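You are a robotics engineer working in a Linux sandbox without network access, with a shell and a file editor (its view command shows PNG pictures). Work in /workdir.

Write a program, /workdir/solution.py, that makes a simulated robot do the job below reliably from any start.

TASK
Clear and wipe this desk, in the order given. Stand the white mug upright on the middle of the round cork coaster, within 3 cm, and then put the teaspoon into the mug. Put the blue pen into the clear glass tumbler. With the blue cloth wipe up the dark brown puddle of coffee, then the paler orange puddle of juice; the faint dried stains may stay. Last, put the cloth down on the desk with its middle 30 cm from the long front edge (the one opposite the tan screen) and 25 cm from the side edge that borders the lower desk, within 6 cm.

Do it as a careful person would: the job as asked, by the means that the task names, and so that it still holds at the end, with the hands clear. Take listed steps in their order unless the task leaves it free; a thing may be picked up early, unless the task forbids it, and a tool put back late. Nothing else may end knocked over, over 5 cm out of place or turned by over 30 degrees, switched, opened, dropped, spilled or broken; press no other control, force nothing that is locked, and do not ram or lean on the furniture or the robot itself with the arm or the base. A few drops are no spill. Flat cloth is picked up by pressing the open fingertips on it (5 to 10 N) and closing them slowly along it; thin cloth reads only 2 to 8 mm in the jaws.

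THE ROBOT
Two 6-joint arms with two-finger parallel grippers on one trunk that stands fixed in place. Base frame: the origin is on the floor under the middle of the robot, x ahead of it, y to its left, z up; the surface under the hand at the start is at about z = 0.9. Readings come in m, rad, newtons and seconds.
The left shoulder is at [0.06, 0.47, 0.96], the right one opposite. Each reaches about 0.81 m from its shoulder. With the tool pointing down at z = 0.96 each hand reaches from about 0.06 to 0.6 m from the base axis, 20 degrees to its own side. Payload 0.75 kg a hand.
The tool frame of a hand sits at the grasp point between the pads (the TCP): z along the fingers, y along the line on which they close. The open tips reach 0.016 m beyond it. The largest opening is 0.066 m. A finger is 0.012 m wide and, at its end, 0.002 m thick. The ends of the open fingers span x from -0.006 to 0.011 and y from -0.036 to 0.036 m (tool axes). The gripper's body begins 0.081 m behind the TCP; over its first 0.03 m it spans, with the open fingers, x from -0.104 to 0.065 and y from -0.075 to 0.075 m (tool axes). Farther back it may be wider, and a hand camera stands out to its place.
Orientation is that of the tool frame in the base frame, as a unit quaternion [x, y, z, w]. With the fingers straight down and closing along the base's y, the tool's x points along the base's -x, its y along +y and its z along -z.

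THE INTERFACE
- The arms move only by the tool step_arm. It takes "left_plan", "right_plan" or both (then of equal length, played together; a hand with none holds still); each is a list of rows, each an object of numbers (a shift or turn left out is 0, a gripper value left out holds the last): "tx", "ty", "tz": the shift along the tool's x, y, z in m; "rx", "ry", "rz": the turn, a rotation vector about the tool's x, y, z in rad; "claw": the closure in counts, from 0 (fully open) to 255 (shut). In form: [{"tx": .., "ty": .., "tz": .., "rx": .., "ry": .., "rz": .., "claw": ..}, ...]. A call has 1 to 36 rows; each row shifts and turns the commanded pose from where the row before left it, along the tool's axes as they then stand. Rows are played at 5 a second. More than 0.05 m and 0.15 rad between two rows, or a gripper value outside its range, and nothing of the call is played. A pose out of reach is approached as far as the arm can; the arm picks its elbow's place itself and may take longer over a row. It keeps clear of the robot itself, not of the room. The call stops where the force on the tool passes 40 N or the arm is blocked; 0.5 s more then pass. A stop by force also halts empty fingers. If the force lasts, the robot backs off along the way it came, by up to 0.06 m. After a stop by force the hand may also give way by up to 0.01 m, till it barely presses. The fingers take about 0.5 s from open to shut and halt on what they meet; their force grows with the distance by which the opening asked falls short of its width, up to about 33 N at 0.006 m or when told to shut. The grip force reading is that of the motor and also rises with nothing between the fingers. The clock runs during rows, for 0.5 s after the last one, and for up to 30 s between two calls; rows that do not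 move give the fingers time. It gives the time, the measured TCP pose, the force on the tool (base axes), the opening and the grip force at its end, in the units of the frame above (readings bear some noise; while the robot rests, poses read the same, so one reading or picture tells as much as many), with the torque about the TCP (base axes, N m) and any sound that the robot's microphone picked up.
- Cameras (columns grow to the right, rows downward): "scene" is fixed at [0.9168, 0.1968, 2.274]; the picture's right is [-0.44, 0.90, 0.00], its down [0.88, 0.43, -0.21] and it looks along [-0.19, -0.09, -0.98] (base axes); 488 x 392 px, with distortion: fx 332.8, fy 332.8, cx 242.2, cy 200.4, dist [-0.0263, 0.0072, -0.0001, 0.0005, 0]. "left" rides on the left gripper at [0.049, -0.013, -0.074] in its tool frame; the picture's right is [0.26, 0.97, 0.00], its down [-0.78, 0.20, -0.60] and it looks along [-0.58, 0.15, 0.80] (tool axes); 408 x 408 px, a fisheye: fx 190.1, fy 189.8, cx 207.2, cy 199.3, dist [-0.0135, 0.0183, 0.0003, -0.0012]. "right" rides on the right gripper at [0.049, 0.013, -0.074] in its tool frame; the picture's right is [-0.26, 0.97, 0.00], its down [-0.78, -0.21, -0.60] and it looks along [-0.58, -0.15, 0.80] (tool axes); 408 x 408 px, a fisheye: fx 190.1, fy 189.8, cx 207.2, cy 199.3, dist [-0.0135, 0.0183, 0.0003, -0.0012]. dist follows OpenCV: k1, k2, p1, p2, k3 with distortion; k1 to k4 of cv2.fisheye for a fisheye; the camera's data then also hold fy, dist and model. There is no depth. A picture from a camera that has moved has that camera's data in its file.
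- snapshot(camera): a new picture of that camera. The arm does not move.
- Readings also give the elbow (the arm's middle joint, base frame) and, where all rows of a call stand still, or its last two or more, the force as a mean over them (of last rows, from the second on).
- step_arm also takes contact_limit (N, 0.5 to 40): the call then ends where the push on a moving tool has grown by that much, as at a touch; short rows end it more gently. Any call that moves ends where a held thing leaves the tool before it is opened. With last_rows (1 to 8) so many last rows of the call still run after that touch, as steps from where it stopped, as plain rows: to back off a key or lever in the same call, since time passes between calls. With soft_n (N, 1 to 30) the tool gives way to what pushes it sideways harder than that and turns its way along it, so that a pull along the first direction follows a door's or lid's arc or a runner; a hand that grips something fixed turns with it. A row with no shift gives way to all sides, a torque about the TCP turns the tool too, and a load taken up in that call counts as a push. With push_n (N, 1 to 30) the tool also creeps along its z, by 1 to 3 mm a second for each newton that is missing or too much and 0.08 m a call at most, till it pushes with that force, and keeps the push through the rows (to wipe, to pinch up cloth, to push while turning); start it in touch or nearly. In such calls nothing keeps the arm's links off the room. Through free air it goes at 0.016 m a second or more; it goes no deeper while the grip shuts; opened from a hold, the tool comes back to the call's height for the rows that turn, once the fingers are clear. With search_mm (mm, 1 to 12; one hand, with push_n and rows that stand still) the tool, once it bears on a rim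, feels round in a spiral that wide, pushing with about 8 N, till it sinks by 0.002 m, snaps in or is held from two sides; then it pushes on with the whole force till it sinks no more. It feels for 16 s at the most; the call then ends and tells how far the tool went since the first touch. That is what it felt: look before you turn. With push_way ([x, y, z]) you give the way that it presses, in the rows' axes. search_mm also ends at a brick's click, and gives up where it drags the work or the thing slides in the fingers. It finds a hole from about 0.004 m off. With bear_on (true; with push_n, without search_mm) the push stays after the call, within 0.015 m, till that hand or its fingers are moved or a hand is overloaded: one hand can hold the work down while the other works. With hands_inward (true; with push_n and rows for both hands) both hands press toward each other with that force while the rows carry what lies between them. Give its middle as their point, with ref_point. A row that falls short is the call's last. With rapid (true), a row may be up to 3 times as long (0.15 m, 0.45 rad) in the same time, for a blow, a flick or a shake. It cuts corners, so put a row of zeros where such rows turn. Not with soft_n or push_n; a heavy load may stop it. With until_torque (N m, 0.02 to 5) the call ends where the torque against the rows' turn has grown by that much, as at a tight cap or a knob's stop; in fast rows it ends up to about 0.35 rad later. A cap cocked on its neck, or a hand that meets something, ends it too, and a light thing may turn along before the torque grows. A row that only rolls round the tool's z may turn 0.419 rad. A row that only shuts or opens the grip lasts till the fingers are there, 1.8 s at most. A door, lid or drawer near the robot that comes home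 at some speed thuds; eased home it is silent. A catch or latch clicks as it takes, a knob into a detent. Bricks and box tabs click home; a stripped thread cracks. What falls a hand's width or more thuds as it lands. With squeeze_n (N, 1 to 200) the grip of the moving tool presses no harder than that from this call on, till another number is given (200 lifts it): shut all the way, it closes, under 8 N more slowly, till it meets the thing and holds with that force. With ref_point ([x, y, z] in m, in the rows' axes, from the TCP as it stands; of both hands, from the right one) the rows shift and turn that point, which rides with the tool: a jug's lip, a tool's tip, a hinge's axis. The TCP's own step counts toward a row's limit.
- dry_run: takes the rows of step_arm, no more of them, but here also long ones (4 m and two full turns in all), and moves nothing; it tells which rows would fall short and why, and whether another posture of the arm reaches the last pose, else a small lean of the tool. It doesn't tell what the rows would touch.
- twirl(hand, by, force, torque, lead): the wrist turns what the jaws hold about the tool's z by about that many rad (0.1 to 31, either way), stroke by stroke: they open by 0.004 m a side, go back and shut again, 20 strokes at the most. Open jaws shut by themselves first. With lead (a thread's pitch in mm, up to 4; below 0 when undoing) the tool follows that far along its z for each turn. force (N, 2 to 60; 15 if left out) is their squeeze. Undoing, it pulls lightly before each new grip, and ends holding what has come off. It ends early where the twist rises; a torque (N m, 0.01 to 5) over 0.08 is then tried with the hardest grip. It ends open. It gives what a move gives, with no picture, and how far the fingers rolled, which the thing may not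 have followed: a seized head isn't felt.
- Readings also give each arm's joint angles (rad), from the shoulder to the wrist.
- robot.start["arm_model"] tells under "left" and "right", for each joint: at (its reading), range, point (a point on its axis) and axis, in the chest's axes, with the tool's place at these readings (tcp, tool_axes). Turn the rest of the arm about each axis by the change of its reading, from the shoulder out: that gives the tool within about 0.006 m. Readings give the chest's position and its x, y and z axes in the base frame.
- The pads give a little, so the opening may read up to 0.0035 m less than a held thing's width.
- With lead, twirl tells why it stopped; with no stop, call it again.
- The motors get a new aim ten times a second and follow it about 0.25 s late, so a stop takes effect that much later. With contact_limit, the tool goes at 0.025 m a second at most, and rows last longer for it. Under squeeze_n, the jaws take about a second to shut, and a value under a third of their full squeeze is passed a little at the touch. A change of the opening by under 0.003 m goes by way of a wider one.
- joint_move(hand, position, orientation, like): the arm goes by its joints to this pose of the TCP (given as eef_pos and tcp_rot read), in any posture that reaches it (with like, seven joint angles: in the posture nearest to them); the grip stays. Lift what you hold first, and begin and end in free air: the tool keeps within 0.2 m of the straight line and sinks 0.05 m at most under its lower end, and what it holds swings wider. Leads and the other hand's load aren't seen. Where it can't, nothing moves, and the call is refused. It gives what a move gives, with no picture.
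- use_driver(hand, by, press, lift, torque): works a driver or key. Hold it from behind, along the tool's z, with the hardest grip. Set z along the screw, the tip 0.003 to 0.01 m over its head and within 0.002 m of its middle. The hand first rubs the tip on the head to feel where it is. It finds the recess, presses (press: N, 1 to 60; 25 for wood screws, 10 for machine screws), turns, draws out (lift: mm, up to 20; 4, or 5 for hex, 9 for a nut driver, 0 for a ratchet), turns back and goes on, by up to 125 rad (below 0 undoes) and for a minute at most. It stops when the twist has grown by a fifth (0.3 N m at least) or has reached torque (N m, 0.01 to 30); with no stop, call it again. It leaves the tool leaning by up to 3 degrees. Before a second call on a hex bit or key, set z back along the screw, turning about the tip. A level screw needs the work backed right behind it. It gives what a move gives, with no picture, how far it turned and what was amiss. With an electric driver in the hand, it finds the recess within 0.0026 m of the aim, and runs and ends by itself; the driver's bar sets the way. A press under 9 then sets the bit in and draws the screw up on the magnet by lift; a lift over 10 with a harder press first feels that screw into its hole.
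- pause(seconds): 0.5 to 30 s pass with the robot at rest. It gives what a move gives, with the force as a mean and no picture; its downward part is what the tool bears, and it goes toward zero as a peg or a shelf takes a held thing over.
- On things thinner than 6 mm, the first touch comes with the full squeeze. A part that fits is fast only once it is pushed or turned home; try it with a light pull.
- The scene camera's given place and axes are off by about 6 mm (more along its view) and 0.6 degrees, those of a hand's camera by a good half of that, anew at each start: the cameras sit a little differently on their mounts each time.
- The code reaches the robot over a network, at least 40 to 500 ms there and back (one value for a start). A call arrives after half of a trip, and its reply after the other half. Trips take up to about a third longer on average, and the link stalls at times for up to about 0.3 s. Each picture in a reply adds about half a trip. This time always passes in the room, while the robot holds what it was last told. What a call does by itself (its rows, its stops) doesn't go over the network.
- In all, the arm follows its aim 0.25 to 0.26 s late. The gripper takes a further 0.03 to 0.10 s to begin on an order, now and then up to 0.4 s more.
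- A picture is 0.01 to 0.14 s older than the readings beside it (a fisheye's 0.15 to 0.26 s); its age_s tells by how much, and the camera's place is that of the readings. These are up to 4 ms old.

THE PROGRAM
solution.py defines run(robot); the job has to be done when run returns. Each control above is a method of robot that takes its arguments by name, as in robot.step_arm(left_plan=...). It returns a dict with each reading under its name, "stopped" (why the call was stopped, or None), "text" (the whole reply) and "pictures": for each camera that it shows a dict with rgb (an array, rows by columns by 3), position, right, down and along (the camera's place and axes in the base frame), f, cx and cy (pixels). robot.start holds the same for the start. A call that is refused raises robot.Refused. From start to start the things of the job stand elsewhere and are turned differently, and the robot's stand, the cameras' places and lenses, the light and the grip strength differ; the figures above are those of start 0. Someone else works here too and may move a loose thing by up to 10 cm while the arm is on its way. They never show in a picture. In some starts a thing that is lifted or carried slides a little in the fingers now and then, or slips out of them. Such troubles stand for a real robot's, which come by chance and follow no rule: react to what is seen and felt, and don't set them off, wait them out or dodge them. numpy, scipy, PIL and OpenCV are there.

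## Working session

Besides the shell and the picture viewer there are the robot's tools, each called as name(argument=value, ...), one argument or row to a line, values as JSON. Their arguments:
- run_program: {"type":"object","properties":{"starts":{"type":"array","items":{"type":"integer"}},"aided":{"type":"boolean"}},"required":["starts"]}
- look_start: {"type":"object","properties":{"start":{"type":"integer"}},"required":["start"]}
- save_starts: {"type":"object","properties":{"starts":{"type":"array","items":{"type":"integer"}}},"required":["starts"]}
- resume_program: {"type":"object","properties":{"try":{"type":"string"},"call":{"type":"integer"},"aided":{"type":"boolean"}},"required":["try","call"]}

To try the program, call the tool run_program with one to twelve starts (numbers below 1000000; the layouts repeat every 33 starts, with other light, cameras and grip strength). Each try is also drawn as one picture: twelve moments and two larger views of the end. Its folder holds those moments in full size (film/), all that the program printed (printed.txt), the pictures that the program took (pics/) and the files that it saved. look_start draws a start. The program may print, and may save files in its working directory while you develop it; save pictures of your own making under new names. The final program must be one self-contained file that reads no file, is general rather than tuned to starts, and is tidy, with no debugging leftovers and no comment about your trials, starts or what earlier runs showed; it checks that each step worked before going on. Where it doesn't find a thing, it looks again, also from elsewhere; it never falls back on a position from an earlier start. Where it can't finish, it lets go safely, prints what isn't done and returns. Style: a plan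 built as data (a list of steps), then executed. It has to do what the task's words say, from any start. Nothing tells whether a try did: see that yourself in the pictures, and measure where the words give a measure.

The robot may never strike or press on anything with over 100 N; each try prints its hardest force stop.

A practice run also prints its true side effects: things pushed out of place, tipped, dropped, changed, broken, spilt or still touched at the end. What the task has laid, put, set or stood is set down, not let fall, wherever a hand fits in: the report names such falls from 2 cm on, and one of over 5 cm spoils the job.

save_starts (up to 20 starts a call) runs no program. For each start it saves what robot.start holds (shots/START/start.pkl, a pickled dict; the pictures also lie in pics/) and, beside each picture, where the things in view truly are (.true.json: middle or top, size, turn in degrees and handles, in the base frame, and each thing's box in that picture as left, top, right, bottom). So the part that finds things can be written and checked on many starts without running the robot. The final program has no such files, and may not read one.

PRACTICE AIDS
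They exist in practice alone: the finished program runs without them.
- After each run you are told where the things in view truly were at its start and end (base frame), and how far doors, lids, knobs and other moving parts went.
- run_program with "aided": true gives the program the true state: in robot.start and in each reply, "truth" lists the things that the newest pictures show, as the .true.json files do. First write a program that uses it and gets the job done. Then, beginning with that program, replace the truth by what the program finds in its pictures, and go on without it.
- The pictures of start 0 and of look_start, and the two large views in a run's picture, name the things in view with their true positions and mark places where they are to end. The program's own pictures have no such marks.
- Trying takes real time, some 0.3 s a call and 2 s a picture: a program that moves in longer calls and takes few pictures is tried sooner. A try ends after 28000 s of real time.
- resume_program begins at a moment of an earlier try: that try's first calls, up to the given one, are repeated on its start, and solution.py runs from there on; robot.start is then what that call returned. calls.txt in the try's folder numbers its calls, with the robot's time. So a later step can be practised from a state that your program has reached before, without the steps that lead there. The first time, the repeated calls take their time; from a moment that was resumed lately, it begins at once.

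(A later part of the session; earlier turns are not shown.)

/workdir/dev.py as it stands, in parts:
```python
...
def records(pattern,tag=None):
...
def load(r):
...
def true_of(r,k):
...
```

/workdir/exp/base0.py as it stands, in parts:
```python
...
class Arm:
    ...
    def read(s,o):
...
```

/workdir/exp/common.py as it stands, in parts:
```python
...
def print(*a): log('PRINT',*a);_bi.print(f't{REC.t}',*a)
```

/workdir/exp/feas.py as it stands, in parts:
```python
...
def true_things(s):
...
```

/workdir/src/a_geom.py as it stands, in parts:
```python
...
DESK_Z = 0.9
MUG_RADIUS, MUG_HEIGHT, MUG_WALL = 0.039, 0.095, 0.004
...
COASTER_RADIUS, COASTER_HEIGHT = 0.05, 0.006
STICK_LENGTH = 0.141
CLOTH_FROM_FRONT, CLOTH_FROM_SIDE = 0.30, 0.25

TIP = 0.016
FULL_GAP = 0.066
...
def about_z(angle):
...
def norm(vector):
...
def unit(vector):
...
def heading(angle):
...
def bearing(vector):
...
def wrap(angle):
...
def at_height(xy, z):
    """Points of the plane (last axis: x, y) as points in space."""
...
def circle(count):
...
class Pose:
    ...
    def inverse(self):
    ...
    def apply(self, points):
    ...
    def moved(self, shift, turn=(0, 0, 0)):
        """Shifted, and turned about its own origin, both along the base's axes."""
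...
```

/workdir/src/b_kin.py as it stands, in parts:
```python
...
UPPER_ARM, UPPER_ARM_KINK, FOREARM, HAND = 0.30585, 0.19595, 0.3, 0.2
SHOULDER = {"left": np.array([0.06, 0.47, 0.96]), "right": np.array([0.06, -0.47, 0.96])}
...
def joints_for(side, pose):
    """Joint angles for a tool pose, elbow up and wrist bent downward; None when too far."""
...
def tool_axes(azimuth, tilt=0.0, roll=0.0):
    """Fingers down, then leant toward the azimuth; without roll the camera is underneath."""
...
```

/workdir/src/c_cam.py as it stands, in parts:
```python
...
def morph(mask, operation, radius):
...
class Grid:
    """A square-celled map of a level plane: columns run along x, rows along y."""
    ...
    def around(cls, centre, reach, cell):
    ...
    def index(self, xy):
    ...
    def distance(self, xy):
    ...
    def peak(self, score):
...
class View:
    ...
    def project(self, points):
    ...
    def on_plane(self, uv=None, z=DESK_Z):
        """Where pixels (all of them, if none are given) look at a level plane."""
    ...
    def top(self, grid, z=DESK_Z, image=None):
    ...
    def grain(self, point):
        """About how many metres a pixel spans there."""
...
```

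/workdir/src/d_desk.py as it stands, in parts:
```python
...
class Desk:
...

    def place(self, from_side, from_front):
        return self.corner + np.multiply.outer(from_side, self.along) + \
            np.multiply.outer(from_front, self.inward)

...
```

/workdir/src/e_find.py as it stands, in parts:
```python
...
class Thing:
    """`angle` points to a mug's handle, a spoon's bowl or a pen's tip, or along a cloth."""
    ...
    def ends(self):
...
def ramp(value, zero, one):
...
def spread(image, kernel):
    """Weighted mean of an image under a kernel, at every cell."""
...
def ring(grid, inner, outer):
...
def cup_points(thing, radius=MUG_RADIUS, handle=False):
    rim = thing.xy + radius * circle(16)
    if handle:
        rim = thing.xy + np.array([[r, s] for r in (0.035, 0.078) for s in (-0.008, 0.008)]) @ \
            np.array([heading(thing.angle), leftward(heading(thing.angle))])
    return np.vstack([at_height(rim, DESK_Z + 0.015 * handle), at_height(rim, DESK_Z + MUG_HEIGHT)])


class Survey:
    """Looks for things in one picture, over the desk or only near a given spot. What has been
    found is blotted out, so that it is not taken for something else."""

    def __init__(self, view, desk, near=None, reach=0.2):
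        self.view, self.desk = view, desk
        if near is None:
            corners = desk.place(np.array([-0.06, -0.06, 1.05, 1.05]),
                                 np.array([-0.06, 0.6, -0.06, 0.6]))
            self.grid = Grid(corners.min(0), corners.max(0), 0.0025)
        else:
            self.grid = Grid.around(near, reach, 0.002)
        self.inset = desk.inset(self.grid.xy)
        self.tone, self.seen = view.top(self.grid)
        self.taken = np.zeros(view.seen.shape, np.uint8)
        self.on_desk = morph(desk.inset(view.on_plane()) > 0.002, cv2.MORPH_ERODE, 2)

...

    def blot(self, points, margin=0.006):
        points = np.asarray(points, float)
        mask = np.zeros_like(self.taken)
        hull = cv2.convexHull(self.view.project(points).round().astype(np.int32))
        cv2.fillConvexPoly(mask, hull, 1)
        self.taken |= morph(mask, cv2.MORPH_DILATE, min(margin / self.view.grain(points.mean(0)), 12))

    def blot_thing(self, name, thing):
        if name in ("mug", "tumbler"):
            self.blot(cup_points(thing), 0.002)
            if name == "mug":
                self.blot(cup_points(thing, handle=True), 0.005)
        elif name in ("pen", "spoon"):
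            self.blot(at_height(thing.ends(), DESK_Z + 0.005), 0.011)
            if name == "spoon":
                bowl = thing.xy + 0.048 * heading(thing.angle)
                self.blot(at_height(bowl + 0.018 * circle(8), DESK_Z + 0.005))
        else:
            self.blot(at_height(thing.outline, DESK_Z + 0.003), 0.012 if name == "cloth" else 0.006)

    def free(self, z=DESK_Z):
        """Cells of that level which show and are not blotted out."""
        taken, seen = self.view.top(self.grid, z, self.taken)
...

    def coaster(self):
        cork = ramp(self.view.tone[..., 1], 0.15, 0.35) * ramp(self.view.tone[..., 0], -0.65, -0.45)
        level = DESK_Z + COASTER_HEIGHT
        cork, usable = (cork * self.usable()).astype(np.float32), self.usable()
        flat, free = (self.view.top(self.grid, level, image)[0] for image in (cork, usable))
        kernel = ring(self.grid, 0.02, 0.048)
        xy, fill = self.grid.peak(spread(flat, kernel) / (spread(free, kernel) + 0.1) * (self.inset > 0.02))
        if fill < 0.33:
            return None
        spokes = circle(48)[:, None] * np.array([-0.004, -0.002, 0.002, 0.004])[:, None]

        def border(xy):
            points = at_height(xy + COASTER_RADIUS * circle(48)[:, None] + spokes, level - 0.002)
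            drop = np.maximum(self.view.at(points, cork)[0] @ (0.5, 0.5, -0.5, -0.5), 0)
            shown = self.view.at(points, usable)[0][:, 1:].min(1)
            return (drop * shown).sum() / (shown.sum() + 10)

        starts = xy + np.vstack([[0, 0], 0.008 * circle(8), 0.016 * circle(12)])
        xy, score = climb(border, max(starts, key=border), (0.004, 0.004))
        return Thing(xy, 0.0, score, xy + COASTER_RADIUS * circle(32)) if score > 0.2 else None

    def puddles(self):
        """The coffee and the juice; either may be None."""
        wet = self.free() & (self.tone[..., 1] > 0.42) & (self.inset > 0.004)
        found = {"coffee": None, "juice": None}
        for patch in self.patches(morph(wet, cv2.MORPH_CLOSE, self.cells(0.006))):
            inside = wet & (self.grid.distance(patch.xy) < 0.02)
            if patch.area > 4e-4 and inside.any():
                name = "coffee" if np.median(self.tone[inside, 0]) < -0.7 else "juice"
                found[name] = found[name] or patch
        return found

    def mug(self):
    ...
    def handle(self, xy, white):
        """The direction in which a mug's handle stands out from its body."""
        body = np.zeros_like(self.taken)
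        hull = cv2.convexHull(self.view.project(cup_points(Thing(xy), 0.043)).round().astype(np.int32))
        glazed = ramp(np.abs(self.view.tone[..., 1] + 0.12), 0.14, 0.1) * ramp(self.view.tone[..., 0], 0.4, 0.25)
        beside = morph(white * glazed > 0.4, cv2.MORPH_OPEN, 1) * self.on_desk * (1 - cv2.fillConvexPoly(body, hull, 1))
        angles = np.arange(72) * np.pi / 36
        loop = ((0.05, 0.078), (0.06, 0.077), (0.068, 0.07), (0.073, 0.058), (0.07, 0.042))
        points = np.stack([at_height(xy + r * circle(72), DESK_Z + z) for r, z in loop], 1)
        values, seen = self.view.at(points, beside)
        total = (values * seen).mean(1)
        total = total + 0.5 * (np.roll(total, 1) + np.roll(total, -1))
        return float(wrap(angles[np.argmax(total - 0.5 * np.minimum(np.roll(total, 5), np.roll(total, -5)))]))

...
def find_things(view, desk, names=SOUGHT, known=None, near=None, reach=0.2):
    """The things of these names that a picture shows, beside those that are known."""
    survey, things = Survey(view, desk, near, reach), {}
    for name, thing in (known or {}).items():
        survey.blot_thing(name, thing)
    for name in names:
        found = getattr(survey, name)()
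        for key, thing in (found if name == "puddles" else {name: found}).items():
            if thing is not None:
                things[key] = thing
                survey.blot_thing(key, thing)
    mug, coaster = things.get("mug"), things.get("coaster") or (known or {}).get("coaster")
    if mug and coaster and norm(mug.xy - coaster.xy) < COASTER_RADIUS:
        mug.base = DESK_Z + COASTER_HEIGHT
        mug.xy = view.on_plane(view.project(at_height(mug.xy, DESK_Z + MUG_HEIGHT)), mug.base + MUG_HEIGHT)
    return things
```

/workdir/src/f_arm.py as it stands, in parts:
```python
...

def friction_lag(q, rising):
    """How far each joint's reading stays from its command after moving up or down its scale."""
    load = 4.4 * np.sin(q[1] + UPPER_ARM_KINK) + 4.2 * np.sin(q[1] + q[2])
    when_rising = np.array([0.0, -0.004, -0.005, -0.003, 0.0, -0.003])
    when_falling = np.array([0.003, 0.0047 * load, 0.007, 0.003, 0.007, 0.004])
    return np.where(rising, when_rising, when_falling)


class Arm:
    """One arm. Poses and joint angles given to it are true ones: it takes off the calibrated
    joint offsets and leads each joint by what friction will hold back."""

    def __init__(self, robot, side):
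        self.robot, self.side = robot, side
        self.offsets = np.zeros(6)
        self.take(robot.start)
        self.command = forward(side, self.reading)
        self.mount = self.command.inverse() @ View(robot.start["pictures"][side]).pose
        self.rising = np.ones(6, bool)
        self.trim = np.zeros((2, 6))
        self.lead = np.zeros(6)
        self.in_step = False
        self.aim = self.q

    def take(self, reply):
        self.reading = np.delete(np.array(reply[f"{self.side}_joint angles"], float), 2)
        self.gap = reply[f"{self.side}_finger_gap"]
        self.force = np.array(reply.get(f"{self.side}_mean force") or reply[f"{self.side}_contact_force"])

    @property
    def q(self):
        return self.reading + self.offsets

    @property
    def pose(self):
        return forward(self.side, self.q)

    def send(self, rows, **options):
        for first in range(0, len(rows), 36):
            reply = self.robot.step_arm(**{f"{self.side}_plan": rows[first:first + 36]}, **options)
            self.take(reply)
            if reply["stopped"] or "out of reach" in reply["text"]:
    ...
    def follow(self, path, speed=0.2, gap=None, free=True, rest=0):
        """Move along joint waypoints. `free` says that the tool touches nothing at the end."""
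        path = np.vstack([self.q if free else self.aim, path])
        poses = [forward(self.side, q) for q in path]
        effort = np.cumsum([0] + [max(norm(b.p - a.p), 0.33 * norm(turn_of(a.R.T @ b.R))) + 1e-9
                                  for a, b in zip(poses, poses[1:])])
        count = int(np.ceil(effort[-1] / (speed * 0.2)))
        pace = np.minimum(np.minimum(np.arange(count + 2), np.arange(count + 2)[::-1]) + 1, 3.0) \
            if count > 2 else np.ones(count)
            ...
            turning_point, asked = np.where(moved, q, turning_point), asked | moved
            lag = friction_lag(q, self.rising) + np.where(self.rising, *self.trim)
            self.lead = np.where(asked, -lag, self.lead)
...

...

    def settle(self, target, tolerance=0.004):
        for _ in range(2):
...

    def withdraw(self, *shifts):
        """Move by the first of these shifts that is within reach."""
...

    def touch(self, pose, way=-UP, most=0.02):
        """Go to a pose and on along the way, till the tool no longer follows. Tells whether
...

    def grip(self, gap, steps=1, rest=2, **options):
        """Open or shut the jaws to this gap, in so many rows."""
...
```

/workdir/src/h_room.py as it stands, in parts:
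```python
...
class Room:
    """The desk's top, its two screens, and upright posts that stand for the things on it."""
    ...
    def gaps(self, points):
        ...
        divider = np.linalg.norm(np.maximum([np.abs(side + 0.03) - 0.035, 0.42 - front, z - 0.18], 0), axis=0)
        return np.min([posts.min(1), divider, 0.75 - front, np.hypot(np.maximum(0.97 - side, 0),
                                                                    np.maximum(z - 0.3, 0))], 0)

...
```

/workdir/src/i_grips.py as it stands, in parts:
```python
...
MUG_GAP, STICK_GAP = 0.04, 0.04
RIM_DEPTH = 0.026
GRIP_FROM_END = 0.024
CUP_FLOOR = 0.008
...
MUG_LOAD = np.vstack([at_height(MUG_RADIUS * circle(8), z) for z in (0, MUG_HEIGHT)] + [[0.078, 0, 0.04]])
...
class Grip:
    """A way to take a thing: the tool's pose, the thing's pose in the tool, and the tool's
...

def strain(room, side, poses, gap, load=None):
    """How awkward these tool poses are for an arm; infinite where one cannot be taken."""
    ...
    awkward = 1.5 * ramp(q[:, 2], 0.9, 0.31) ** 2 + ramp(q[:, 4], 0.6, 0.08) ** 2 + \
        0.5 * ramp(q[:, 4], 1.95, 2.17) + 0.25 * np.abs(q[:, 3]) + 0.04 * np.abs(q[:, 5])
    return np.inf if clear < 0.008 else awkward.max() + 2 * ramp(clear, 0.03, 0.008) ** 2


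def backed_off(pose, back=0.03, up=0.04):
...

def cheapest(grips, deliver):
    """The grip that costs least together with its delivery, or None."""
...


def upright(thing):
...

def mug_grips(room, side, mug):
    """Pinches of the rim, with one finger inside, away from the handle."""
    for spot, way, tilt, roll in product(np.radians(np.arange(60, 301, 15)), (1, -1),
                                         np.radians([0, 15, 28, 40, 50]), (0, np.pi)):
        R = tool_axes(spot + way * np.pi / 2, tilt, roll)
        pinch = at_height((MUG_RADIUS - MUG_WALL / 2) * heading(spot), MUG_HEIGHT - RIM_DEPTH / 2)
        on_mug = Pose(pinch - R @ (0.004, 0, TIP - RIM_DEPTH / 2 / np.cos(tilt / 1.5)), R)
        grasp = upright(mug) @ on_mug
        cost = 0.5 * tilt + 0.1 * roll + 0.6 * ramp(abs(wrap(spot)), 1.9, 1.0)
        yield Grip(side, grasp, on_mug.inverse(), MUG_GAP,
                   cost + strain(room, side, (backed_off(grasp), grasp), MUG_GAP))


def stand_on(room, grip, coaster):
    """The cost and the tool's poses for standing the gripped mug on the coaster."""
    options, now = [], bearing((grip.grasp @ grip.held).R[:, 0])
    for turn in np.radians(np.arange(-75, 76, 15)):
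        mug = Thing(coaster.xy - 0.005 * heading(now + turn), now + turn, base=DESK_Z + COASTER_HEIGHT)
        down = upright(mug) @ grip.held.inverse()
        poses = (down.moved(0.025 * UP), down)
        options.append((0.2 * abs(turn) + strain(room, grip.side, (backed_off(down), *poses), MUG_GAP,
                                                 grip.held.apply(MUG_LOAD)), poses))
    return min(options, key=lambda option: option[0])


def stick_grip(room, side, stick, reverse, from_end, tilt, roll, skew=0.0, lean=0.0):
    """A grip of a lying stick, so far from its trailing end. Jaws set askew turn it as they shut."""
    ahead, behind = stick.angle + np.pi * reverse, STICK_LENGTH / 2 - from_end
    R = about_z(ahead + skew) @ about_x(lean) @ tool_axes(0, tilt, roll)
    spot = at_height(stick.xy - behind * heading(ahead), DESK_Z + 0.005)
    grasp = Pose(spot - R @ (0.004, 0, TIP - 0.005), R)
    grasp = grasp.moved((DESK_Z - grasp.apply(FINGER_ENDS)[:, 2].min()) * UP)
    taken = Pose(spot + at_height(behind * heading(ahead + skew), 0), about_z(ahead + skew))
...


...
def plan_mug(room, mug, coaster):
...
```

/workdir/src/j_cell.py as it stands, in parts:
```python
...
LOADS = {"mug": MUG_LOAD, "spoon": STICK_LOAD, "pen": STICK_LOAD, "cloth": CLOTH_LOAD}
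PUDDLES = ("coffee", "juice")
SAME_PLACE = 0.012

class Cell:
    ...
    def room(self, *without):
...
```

```bash
cd /workdir && cp -r src /tmp/src_bak1 && python - <<'EOF'
import re
def sub(f,a,b,n=1):
    s=open(f).read();assert s.count(a)>=1,(f,a);open(f,'w').write(s.replace(a,b) if n==0 else s.replace(a,b,n))
f='src/e_find.py'
sub(f,'''    def coaster(self):
        cork = ramp(self.view.tone[..., 1], 0.15, 0.35) * ramp(self.view.tone[..., 0], -0.65, -0.45)
''','''    def coaster(self):
        return (self.mug_here and self.coaster_under(self.mug_here)) or self.bare_coaster()

    def coaster_under(self, mug):
        """The disc that best explains the cork which shows around a mug's foot."""
        grid, level = Grid.around(mug.xy, 0.115, 0.0015), DESK_Z + COASTER_HEIGHT - 0.001
        beside = self.view.seen & (self.outline_of(cup_points(mug, MUG_RADIUS - 0.001)) == 0) & \\
            (self.outline_of(cup_points(mug, handle=True)) == 0)
        cork = ramp(self.view.tone[..., 1], 0.08, 0.26) * ramp(self.view.tone[..., 0], -1.3, -1.0)
        votes, _ = self.view.top(grid, level, (cork - 0.35) * beside)
        area = spread(votes, ring(grid, 0, COASTER_RADIUS - 0.001)) * np.pi * COASTER_RADIUS ** 2
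        xy, best = grid.peak(area * (grid.distance(mug.xy) < 0.06))
        return Thing(xy, 0.0, best * 1e3, xy + COASTER_RADIUS * circle(32)) if best > 6e-5 else None

    def bare_coaster(self):
        cork = ramp(self.view.tone[..., 1], 0.15, 0.35) * ramp(self.view.tone[..., 0], -0.65, -0.45)
''')
sub(f,'''        xy, fill = self.grid.peak(spread(flat, kernel) / (spread(free, kernel) + 0.1) * (self.inset > 0.02))
''','''        xy, fill = self.grid.peak(spread(flat, kernel) / (spread(free, kernel) + 0.2) * (self.inset > 0.02))
''')
sub(f,'''    def blot(self, points, margin=0.006):
        points = np.asarray(points, float)
        mask = np.zeros_like(self.taken)
        hull = cv2.convexHull(self.view.project(points).round().astype(np.int32))
        cv2.fillConvexPoly(mask, hull, 1)
        self.taken |= morph(mask, cv2.MORPH_DILATE, min(margin / self.view.grain(points.mean(0)), 12))

    def blot_thing(self, name, thing):
        if name in ("mug", "tumbler"):
            self.blot(cup_points(thing), 0.002)
            if name == "mug":
                self.blot(cup_points(thing, handle=True), 0.005)
''','''    def outline_of(self, points):
        hull = cv2.convexHull(self.view.project(points).round().astype(np.int32))
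        return cv2.fillConvexPoly(np.zeros_like(self.taken), hull, 1)

    def blot(self, points, margin=0.006):
        self.taken |= morph(self.outline_of(points), cv2.MORPH_DILATE,
                            min(margin / self.view.grain(points.mean(0)), 12))

    def blot_thing(self, name, thing):
        if name in ("mug", "tumbler"):
            self.blot(cup_points(thing), 0.002)
            if name == "mug":
                self.blot(cup_points(thing, handle=True), 0.005)
                self.mug_here = thing
''')
sub(f,'''        self.taken = np.zeros(view.seen.shape, np.uint8)
''','''        self.taken, self.mug_here = np.zeros(view.seen.shape, np.uint8), None
''')
sub(f,'''        body = np.zeros_like(self.taken)
        hull = cv2.convexHull(self.view.project(cup_points(Thing(xy), 0.043)).round().astype(np.int32))
''','''        body = self.outline_of(cup_points(Thing(xy), 0.043))
''')
sub(f,'''(1 - cv2.fillConvexPoly(body, hull, 1))''','''(1 - body)''')
sub(f,'''    return np.vstack([at_height(rim, DESK_Z + 0.015 * handle), at_height(rim, DESK_Z + MUG_HEIGHT)])''',
'''    return np.vstack([at_height(rim, thing.base + 0.015 * handle), at_height(rim, thing.base + MUG_HEIGHT)])''')
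sub(f,'''self.blot(at_height(thing.ends(), DESK_Z + 0.005), 0.011)''','''self.blot(at_height(thing.ends(), DESK_Z + 0.005), 0.011)''')
EOF
cat > exp/t.py <<'EOF'
exec(open('/workdir/dev.py').read())
last={}
for r in records('013_*',lambda r:not r['hand'] and ('survey' in r['tag'] or 'search' in r['tag'])):
    m,c=true_of(r,'mug'),true_of(r,'coaster')
    if m is None or c is None or r['load']: continue
    key=(r['run'],tuple((m.xy-c.xy).round(3)))
    if key in last: continue
    last[key]=1
    v,D,_=load(r);F=find_things(v,D,['cloth','mug','coaster'])
    o=f"{r['run']} {r['call']} true {((m.xy-c.xy)*1e3).round()}"
    if 'mug' in F and 'coaster' in F: o+=f" err {((F['mug'].xy-F['coaster'].xy-m.xy+c.xy)*1e3).round()} score {F['coaster'].score:.2f} handle {np.degrees(wrap(F['mug'].angle-m.angle)):.0f}"
    else: o+=str(list(F))
    print(o)
EOF
python exp/t.py
```

```text
013/10 32 true [-164. -104.] err [2. 2.] score 0.60 handle -0
013/10 51 true [-11.  24.] err [-0.  3.] score 2.06 handle -2
013/10 70 true [-4.  6.] err [-0.  3.] score 0.96 handle -2
013/11 32 true [-129.   87.] err [ 166. -134.] score 1.39 handle -0
013/11 52 true [-5.  4.] err [ 0. -2.] score 0.72 handle -1
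013/11 70 true [-6.  8.] err [ 1. -2.] score 0.43 handle -1
013/11 91 true [-340. -101.] err [331. 120.] score 0.44 handle -1
013/11 110 true [-6.  7.] err [-0. -2.] score 0.52 handle -1
013/11 128 true [-6.  4.] err [ 0. -0.] score 0.62 handle -2
013/12 32 true [-157.  141.] err [ 2. -1.] score 0.54 handle -0
013/12 53 true [-3.  7.] err [ 1. -0.] score 0.49 handle -1
013/12 71 true [-2.  3.] err [-0. -0.] score 0.67 handle -2
013/12 91 true [-356.  -23.] err [351.  45.] score 0.42 handle -5
013/12 109 true [-7.  2.] err [ 1. -1.] score 0.90 handle -4
013/12 127 true [-7.  0.] err [1. 0.] score 0.97 handle -3
013/2 32 true [-187.   62.] err [ 226. -108.] score 0.67 handle -0
013/2 52 true [-52.  38.] err [ 5. -1.] score 2.85 handle -3
013/2 71 true [-1. -8.] err [ 2. -1.] score 0.08 handle 1
013/2 91 true [ -4. -12.] err [-3.  1.] score 0.29 handle 0
013/2 113 true [-290. -146.] err [280. 153.] score 0.83 handle 5
013/2 131 true [-10.  -4.] err [1. 1.] score 0.91 handle 8
013/3 32 true [-197.   93.] err [ 2. -3.] score 0.51 handle -0
013/3 51 true [-2. 15.]['cloth', 'mug']
013/3 74 true [ 2. 18.]['cloth', 'mug']
013/3 106 true [ 1. 35.] err [-1.  3.] score 1.09 handle 0
013/4 32 true [-203.   34.] err [3. 2.] score 0.60 handle -5
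013/4 50 true [-3.  1.] err [ 0. -2.] score 1.04 handle -1
013/5 32 true [-233.   82.] err [ 5. -3.] score 0.51 handle -0
013/5 55 true [-262.   91.] err [ 6. -3.] score 0.50 handle -0
013/6 32 true [-219.   51.] err [ 3. -1.] score 0.56 handle -0
013/6 53 true [-6.  7.] err [-4. -2.] score 0.89 handle -1
013/6 136 true [-5.  7.] err [-5. -2.] score 0.87 handle -1
013/6 155 true [-2. 13.] err [-5. -2.] score 0.43 handle 1
013/7 32 true [-173.   74.] err [1. 1.] score 0.59 handle -5
013/7 50 true [-2.  5.] err [-5. -5.] score 0.85 handle 1
013/7 68 true [-4.  3.] err [-3. -5.] score 0.99 handle -0
013/7 89 true [-401.  -13.] err [393.  43.] score 0.41 handle 1
013/7 107 true [-7.  5.] err [-2. -3.] score 0.88 handle -4
013/7 127 true [-391.  -12.] err [389.  44.] score 0.24 handle -9
013/8 32 true [-209.  105.] err [ 1. -3.] score 0.57 handle 5
013/8 37 true [-245.   41.] err [-2. -4.] score 0.57 handle 2
013/8 56 true [-1.  6.] err [ 1. -0.] score 0.35 handle -5
013/8 74 true [2. 9.] err [-4. -1.] score 0.13 handle 4
013/8 95 true [-381.  -57.] err [372.  79.] score 0.36 handle -9
013/8 114 true [ 2. 13.] err [-4.  3.] score 0.35 handle -1
013/9 32 true [  25. -204.] err [-1. -0.] score 0.56 handle 5
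013/9 50 true [-5. -5.] err [-2.  2.] score 0.83 handle 6
013/9 70 true [-9. -3.] err [-1. -1.] score 1.17 handle 15
013/9 99 true [-7. -3.] err [-2.  1.] score 1.07 handle 8
013/9 111 true [-81. -54.] err [30. 24.] score 1.53 handle -147
013/9 129 true [-10.  -3.] err [-1.  0.] score 0.97 handle 6
```

```bash
cd /workdir && python - <<'EOF'
def sub(f,a,b,n=1):
    s=open(f).read();assert s.count(a)>=1,(f,a);open(f,'w').write(s.replace(a,b) if n==0 else s.replace(a,b,n))
f='src/e_find.py'
s=open(f).read()
a=s.index('    def coaster(self):');b=s.index('    def bare_coaster(self):')
s=s[:a]+'''    def coaster(self):
        return self.bare_coaster() or (self.mug_here and self.coaster_under(self.mug_here))

    def coaster_under(self, mug):
        """The disc that best explains the cork which shows around a mug's foot."""
        grid, level = Grid.around(mug.xy, 0.115, 0.0015), DESK_Z + COASTER_HEIGHT - 0.001
        china = self.outline_of(cup_points(mug)) | self.outline_of(cup_points(mug, handle=True))
        beside = self.view.seen & self.on_desk & (china == 0) & (self.wet == 0)
        cork = ramp(self.view.tone[..., 1], 0.04, 0.2) * ramp(self.view.tone[..., 0], -1.2, -0.9)
        votes, _ = self.view.top(grid, level, (cork - 0.3) * beside)
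        area = spread(votes, ring(grid, 0, COASTER_RADIUS - 0.001)) * np.pi * COASTER_RADIUS ** 2
        xy, best = grid.peak(area * (grid.distance(mug.xy) < 0.06))
        return Thing(xy, 0.0, best * 1e3, xy + COASTER_RADIUS * circle(32)) if best > 4e-5 else None

'''+s[b:]
open(f,'w').write(s)
sub(f,'''        self.taken, self.mug_here = np.zeros(view.seen.shape, np.uint8), None
''','''        self.taken, self.wet = np.zeros((2, *view.seen.shape), np.uint8)
        self.mug_here = None
''')
sub(f,'''            self.blot(at_height(thing.outline, DESK_Z + 0.003), 0.012 if name == "cloth" else 0.006)
''','''            self.blot(at_height(thing.outline, DESK_Z + 0.003), 0.012 if name == "cloth" else 0.006)
            if name in PUDDLES:
                self.wet |= self.outline_of(at_height(thing.xy + 1.3 * (thing.outline - thing.xy), DESK_Z))
''')
sub(f,'''        if fill < 0.33:
            return None
        spokes''','''        if fill < 0.4:
            return None
        spokes''')
sub(f,'''        found = {"coffee": None, "juice": None}''','''        found = dict.fromkeys(PUDDLES)''')
sub('src/a_geom.py','''CLOTH_FROM_FRONT, CLOTH_FROM_SIDE = 0.30, 0.25
''','''CLOTH_FROM_FRONT, CLOTH_FROM_SIDE = 0.30, 0.25
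PUDDLES = ("coffee", "juice")
''')
sub('src/j_cell.py','''PUDDLES = ("coffee", "juice")
''','')
EOF
cat > exp/t.py <<'EOF'
exec(open('/workdir/dev.py').read())
last={}
for r in records('013_*',lambda r:not r['hand'] and ('survey' in r['tag'] or 'search' in r['tag'])):
    m,c=true_of(r,'mug'),true_of(r,'coaster')
    if m is None or c is None or r['load']: continue
    key=(r['run'],tuple((m.xy-c.xy).round(3)))
    if key in last: continue
    last[key]=1
    v,D,_=load(r);P={k:Thing(**t) for k,t in r['puddles'].items()};F=find_things(v,D,['cloth','mug','coaster'],P)
    o=f"{r['run']} {r['call']} true {((m.xy-c.xy)*1e3).round()}"
    S=Survey(v,D);[S.blot_thing(k,t) for k,t in (P|F).items() if k!='coaster']
    o+=' bare' if S.bare_coaster() else ' under'
    if 'mug' in F and 'coaster' in F: o+=f" err {((F['mug'].xy-F['coaster'].xy-m.xy+c.xy)*1e3).round()} score {F['coaster'].score:.2f} handle {np.degrees(wrap(F['mug'].angle-m.angle)):.0f}"
    else: o+=str(list(F))
    print(o)
EOF
python exp/t.py
```

```text
013/10 32 true [-164. -104.] bare err [2. 2.] score 0.60 handle -0
013/10 51 true [-11.  24.] bare err [1. 1.] score 0.48 handle -2
013/10 70 true [-4.  6.] under err [-2.  3.] score 1.19 handle -2
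013/11 32 true [-129.   87.] bare err [1. 1.] score 0.67 handle -0
013/11 52 true [-5.  4.] under err [ 0. -2.] score 0.77 handle -1
013/11 70 true [-6.  8.] under err [ 1. -2.] score 0.51 handle -1
013/11 91 true [-340. -101.] bare err [2. 2.] score 0.66 handle -1
013/11 110 true [-6.  7.] under err [ 1. -2.] score 0.62 handle -1
013/11 128 true [-6.  4.] under err [ 0. -2.] score 0.68 handle -2
013/12 32 true [-157.  141.] bare err [ 2. -1.] score 0.54 handle -0
013/12 53 true [-3.  7.] under err [-1. -3.] score 0.62 handle -1
013/12 71 true [-2.  3.] under err [-0. -3.] score 0.87 handle -2
013/12 91 true [-356.  -23.] bare err [ 4. -2.] score 0.56 handle -5
013/12 109 true [-7.  2.] under err [-1. -3.] score 1.10 handle -4
013/12 127 true [-7.  0.] under err [-1. -1.] score 1.17 handle -3
013/2 32 true [-187.   62.] bare err [ 3. -3.] score 0.54 handle -0
013/2 52 true [-52.  38.] bare err [-2.  2.] score 0.45 handle -3
013/2 71 true [-1. -8.] under err [0. 2.] score 0.21 handle 1
013/2 91 true [ -4. -12.] under err [-6.  1.] score 0.53 handle 0
013/2 113 true [-290. -146.] bare err [ 5. -2.] score 0.52 handle 5
013/2 131 true [-10.  -4.] under err [-0.  2.] score 1.04 handle 8
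013/3 32 true [-197.   93.] bare err [ 2. -3.] score 0.51 handle -0
013/3 51 true [-2. 15.] under err [-2. -1.] score 0.10 handle -2
013/3 74 true [ 2. 18.] under['cloth', 'mug']
013/3 106 true [ 1. 35.] bare err [ 1. -0.] score 0.40 handle 0
013/4 32 true [-203.   34.] bare err [3. 2.] score 0.60 handle -5
013/4 50 true [-3.  1.] under err [ 0. -4.] score 1.16 handle -1
013/5 32 true [-233.   82.] bare err [ 5. -3.] score 0.51 handle -0
013/5 55 true [-262.   91.] bare err [ 6. -3.] score 0.50 handle -0
013/6 32 true [-219.   51.] bare err [ 3. -1.] score 0.56 handle -0
013/6 53 true [-6.  7.] under err [-5. -3.] score 1.03 handle -1
013/6 136 true [-5.  7.] under err [-6. -3.] score 1.01 handle -1
013/6 155 true [-2. 13.] under err [-5. -3.] score 0.53 handle 1
013/7 32 true [-173.   74.] bare err [1. 1.] score 0.59 handle -5
013/7 50 true [-2.  5.] under err [-5. -6.] score 1.09 handle 1
013/7 68 true [-4.  3.] under err [-4. -7.] score 1.22 handle -0
013/7 89 true [-401.  -13.] bare err [2. 4.] score 0.59 handle 1
013/7 107 true [-7.  5.] under err [-3. -6.] score 1.12 handle -4
013/7 127 true [-391.  -12.] bare err [3. 3.] score 0.58 handle -9
013/8 32 true [-209.  105.] bare err [ 1. -3.] score 0.57 handle 5
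013/8 37 true [-245.   41.] bare err [-2. -4.] score 0.57 handle 2
013/8 56 true [-1.  6.] under err [-1. -0.] score 0.46 handle -5
013/8 74 true [2. 9.] under err [-6. -2.] score 0.33 handle 4
013/8 95 true [-381.  -57.] bare err [ 3. -1.] score 0.55 handle -9
013/8 114 true [ 2. 13.] under err [-7.  4.] score 0.59 handle -1
013/9 32 true [  25. -204.] bare err [-1. -0.] score 0.56 handle 5
013/9 50 true [-5. -5.] under err [-3.  4.] score 0.94 handle 6
013/9 70 true [-9. -3.] under err [-3.  1.] score 1.38 handle 15
013/9 99 true [-7. -3.] under err [-4.  3.] score 1.27 handle 8
013/9 111 true [-81. -54.] bare err [-1.  4.] score 0.44 handle -147
013/9 129 true [-10.  -3.] under err [-3.  2.] score 1.15 handle 6
```

```bash
cd /workdir && cat > ed.py <<'EOF'
def sub(f,a,b,n=1):
    s=open(f).read();assert s.count(a)>=1,(f,a);open(f,'w').write(s.replace(a,b) if n==0 else s.replace(a,b,n))
def between(f,a,b,new):
    s=open(f).read();i=s.index(a);j=s.index(b,i+1) if b else len(s);open(f,'w').write(s[:i]+new+s[j:])
EOF
python - <<'EOF'
from ed import *
f='src/e_find.py'
sub(f,'''        china = self.outline_of(cup_points(mug)) | self.outline_of(cup_points(mug, handle=True))
''','''        mug = on_coaster(self.view, mug)
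        china = self.outline_of(cup_points(mug)) | self.outline_of(cup_points(mug, handle=True))
''')
sub(f,'''class Survey:''','''def on_coaster(view, mug):
    """Where a mug that the view shows stands, given that the coaster raises it."""
    rim, base = view.project(at_height(mug.xy, mug.base + MUG_HEIGHT)), DESK_Z + COASTER_HEIGHT
    return replace(mug, xy=view.on_plane(rim, base + MUG_HEIGHT), base=base)


class Survey:''')
sub(f,'''        mug.base = DESK_Z + COASTER_HEIGHT
        mug.xy = view.on_plane(view.project(at_height(mug.xy, DESK_Z + MUG_HEIGHT)), mug.base + MUG_HEIGHT)
''','''        things["mug"] = on_coaster(view, mug)
''')
f='src/f_arm.py'
between(f,'def friction_lag','class Arm','''def joint_lag(q, rising, weight):
    """How far each joint's reading stays from its command after moving up or down its scale,
    by friction and under the weight (N) in the hand."""
    own = 4.4 * np.sin(q[1] + UPPER_ARM_KINK) + 4.2 * np.sin(q[1] + q[2])
    extra = weight * (UPPER_ARM * np.sin(q[1] + UPPER_ARM_KINK) + FOREARM * np.sin(q[1] + q[2]) +
                      HAND * np.sin(q[1] + q[2] + q[4]))
    when_rising = np.array([-0.002, 0.002 + 0.0055 * extra, -0.002 + 0.001 * weight, -0.004, -0.002, -0.003])
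    when_falling = np.array([0.003, 0.006 + 0.0047 * own + 0.01 * extra, 0.012 + 0.001 * weight, 0.003, 0.005, 0.003])
    return np.where(rising, when_rising, when_falling)


''')
sub(f,'friction_lag(q, self.rising)','joint_lag(q, self.rising, self.weight)')
sub(f,'''        self.in_step = False
        self.aim''','''        self.weight = 0.0
        self.in_step = False
        self.aim''')
between(f,'    def settle(','    def withdraw','')
sub(f,'most=0.02','most=0.032')
f='src/h_room.py'
sub(f,'''        return np.min([posts.min(1), divider, 0.75 - front, np.hypot(np.maximum(0.97 - side, 0),
                                                                    np.maximum(z - 0.3, 0))], 0)''',
'''        return np.min([posts.min(1), divider, 0.75 - front, np.maximum(0.97 - side, z - 0.3)], 0)''')
f='src/i_grips.py'
sub(f,'''def strain(room, side, poses, gap, load=None):''','''def strain(room, side, poses, gap, load=None, heavy=False):''')
sub(f,'''        0.5 * ramp(q[:, 4], 1.95, 2.17) + 0.25 * np.abs(q[:, 3]) + 0.04 * np.abs(q[:, 5])
''','''        0.5 * ramp(q[:, 4], 1.95, 2.17) + 0.25 * np.abs(q[:, 3]) + 0.04 * np.abs(q[:, 5]) + \\
        4 * heavy * ramp(q[:, 2], 0.95, 0.5) ** 2
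''')
sub(f,'''def cheapest(''','''def raised(side, pose, up):
    """The pose so much higher, and drawn in as far as it takes to spare a long arm more stretch."""
    wrist = pose.p - HAND * pose.R[:, 2] - SHOULDER[side]
    most = np.sqrt(max(norm(wrist), 0.565) ** 2 - (wrist[2] + up) ** 2)
    return pose.moved(at_height(unit(wrist[:2]) * min(most - norm(wrist[:2]), 0), up))


def cheapest(''')
between(f,'def mug_grips','def stick_grip','''def mug_grips(room, side, mug):
    """Pinches of the rim, with one finger inside, away from the handle. The more the fingers
    lean, the more the mug's weight twists it about them."""
    for spot, way, tilt, roll in product(np.radians(np.arange(60, 301, 15)), (1, -1),
                                         np.radians([0, 15, 25, 33, 41, 49, 56]), (0, np.pi)):
        R = tool_axes(spot + way * np.pi / 2, tilt, roll)
        pinch = at_height((MUG_RADIUS - MUG_WALL / 2) * heading(spot), MUG_HEIGHT - RIM_DEPTH / 2)
        on_mug = Pose(pinch - R @ (0.004, 0, TIP - RIM_DEPTH / 2 / np.cos(tilt / 1.5)), R)
        grasp = upright(mug) @ on_mug
        held = Pose(np.zeros(3), about_z(-way * 0.26 * tilt ** 2)) @ on_mug.inverse()
        cost = 0.3 * tilt + tilt ** 3 + 0.1 * roll + 0.6 * ramp(abs(wrap(spot)), 1.9, 1.0)
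        cost += strain(room, side, (backed_off(grasp), grasp), MUG_GAP, heavy=True)
        yield Grip(side, grasp, held, MUG_GAP, cost)


def stand_on(room, grip, coaster):
    """The cost and the tool's poses for standing the gripped mug on the coaster, with its handle
    out of the cloth's way."""
    options, now = [], bearing((grip.grasp @ grip.held).R[:, 0])
    inward = unit(SHOULDER[grip.side][:2] - coaster.xy)
    for turn, short in product(np.radians(np.arange(-75, 76, 15)), (0, 0.006, 0.012)):
        handle = heading(now + turn)
        mug = Thing(coaster.xy - 0.005 * handle + short * inward, now + turn, base=DESK_Z + COASTER_HEIGHT)
        down = upright(mug) @ grip.held.inverse()
        poses = (raised(grip.side, down, MUG_LIFT - COASTER_HEIGHT / 2), down)
        cost = 0.2 * abs(turn) + 4000 * short ** 2 + ramp(norm(mug.xy + 0.07 * handle - room.desk.cloth_place), 0.12, 0.04)
        options.append((cost + strain(room, grip.side, (backed_off(down), *poses), MUG_GAP,
                                      grip.held.apply(MUG_LOAD), heavy=True), poses))
    return min(options, key=lambda option: option[0])


''')
sub(f,'''RIM_DEPTH = 0.026
''','''RIM_DEPTH, MUG_LIFT = 0.026, 0.04
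''')
sub('src/d_desk.py','''    def place(self''','''    @property
    def cloth_place(self):
        return self.place(CLOTH_FROM_SIDE, CLOTH_FROM_FRONT)

    def place(self''')
EOF
cat > exp/t.py <<'EOF'
exec(open('/workdir/exp/feas.py').read().split("if __name__")[0])
for s in range(33):
    D,F=true_things(s);o=f'{s:2d} ';t=time.time()
    g=plan_mug(Room(D,F,('mug',)),F['mug'],F['coaster'])
    end=g.delivery[1]@g.held;e0=g.grasp@g.held
    print(o,'|',g.side[0],f"c{g.cost:.1f} t{np.degrees(np.arccos(-g.grasp.R[2,2])):.0f} q2 {joints_for(g.side,g.grasp)[2]:.2f}>{joints_for(g.side,g.delivery[0])[2]:.2f},{joints_for(g.side,g.delivery[1])[2]:.2f} off {norm(end.p[:2]-F['coaster'].xy):.3f} droop z {e0.apply((0,0,0.047))[2]-0.947:.4f} goal {norm(end.p[:2]-D.cloth_place):.2f} {norm(end.apply((0.07,0,0))[:2]-D.cloth_place):.2f} {time.time()-t:.1f}s")
EOF
python exp/t.py
```

```text
 0  | r c0.8 t41 q2 1.85>0.93,0.96 off 0.005 droop z -0.0031 goal 0.22 0.21 0.6s
 1  | r c0.3 t25 q2 1.53>1.01,1.13 off 0.005 droop z -0.0008 goal 0.16 0.13 0.5s
 2  | r c2.4 t56 q2 1.20>0.79,0.79 off 0.010 droop z -0.0067 goal 0.19 0.21 0.7s
 3  | r c0.3 t25 q2 1.69>1.13,1.24 off 0.005 droop z -0.0008 goal 0.16 0.15 0.7s
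 4  | r c0.4 t33 q2 1.88>1.04,1.15 off 0.005 droop z -0.0017 goal 0.19 0.21 0.5s
 5  | r c1.9 t56 q2 1.46>0.87,0.87 off 0.009 droop z -0.0067 goal 0.16 0.18 0.8s
 6  | r c0.4 t33 q2 1.68>0.94,1.06 off 0.005 droop z -0.0017 goal 0.20 0.18 0.5s
 7  | r c0.1 t15 q2 1.70>1.04,1.17 off 0.005 droop z -0.0002 goal 0.11 0.13 0.7s
 8  | r c0.4 t25 q2 1.63>1.14,1.25 off 0.005 droop z -0.0008 goal 0.12 0.11 0.7s
 9  | l c0.0 t0 q2 1.78>1.44,1.54 off 0.005 droop z 0.0000 goal 0.22 0.22 0.4s
10  | r c1.3 t49 q2 1.79>0.91,0.91 off 0.005 droop z -0.0049 goal 0.26 0.27 0.9s
11  | r c0.3 t25 q2 1.34>1.14,1.25 off 0.005 droop z -0.0008 goal 0.16 0.12 0.5s
12  | r c0.4 t15 q2 1.32>1.08,1.20 off 0.005 droop z -0.0002 goal 0.09 0.12 0.9s
13  | r c1.7 t49 q2 1.64>0.87,0.87 off 0.010 droop z -0.0049 goal 0.27 0.30 0.8s
14  | r c0.9 t41 q2 1.36>0.93,0.93 off 0.008 droop z -0.0031 goal 0.11 0.13 0.3s
15  | r c0.3 t25 q2 1.31>0.96,1.09 off 0.005 droop z -0.0008 goal 0.12 0.15 0.4s
16  | r c1.1 t41 q2 1.83>0.89,0.89 off 0.008 droop z -0.0031 goal 0.22 0.21 0.7s
17  | r c0.3 t25 q2 1.29>1.01,1.13 off 0.005 droop z -0.0008 goal 0.16 0.13 0.4s
18  | r c0.8 t33 q2 1.07>1.10,1.21 off 0.005 droop z -0.0017 goal 0.07 0.12 0.6s
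19  | r c0.3 t25 q2 1.50>0.99,1.12 off 0.005 droop z -0.0008 goal 0.14 0.14 0.5s
20  | r c1.8 t56 q2 1.81>0.88,0.88 off 0.005 droop z -0.0067 goal 0.27 0.29 1.1s
21  | r c1.9 t56 q2 1.48>0.90,0.90 off 0.009 droop z -0.0067 goal 0.16 0.18 0.7s
22  | r c0.4 t33 q2 1.46>0.97,1.09 off 0.005 droop z -0.0017 goal 0.17 0.15 0.4s
23  | r c0.4 t25 q2 1.16>1.20,1.30 off 0.005 droop z -0.0008 goal 0.12 0.12 0.5s
24  | r c0.2 t15 q2 2.07>1.02,1.14 off 0.005 droop z -0.0002 goal 0.14 0.16 0.8s
25  | r c1.0 t41 q2 1.40>0.91,0.91 off 0.008 droop z -0.0031 goal 0.11 0.12 0.5s
26  | r c0.1 t15 q2 1.65>1.09,1.21 off 0.005 droop z -0.0002 goal 0.13 0.12 0.7s
27  | r c1.3 t49 q2 1.85>0.93,0.96 off 0.005 droop z -0.0049 goal 0.26 0.25 1.0s
28  | r c0.4 t15 q2 1.15>1.10,1.22 off 0.005 droop z -0.0002 goal 0.09 0.12 0.6s
29  | r c0.3 t15 q2 1.22>1.09,1.21 off 0.005 droop z -0.0002 goal 0.09 0.12 0.7s
30  | r c0.5 t33 q2 1.86>1.07,1.18 off 0.005 droop z -0.0017 goal 0.19 0.19 0.7s
31  | r c0.3 t25 q2 1.59>0.94,1.07 off 0.005 droop z -0.0008 goal 0.14 0.14 0.5s
32  | r c0.1 t0 q2 1.42>1.13,1.25 off 0.005 droop z 0.0000 goal 0.08 0.12 0.9s
```

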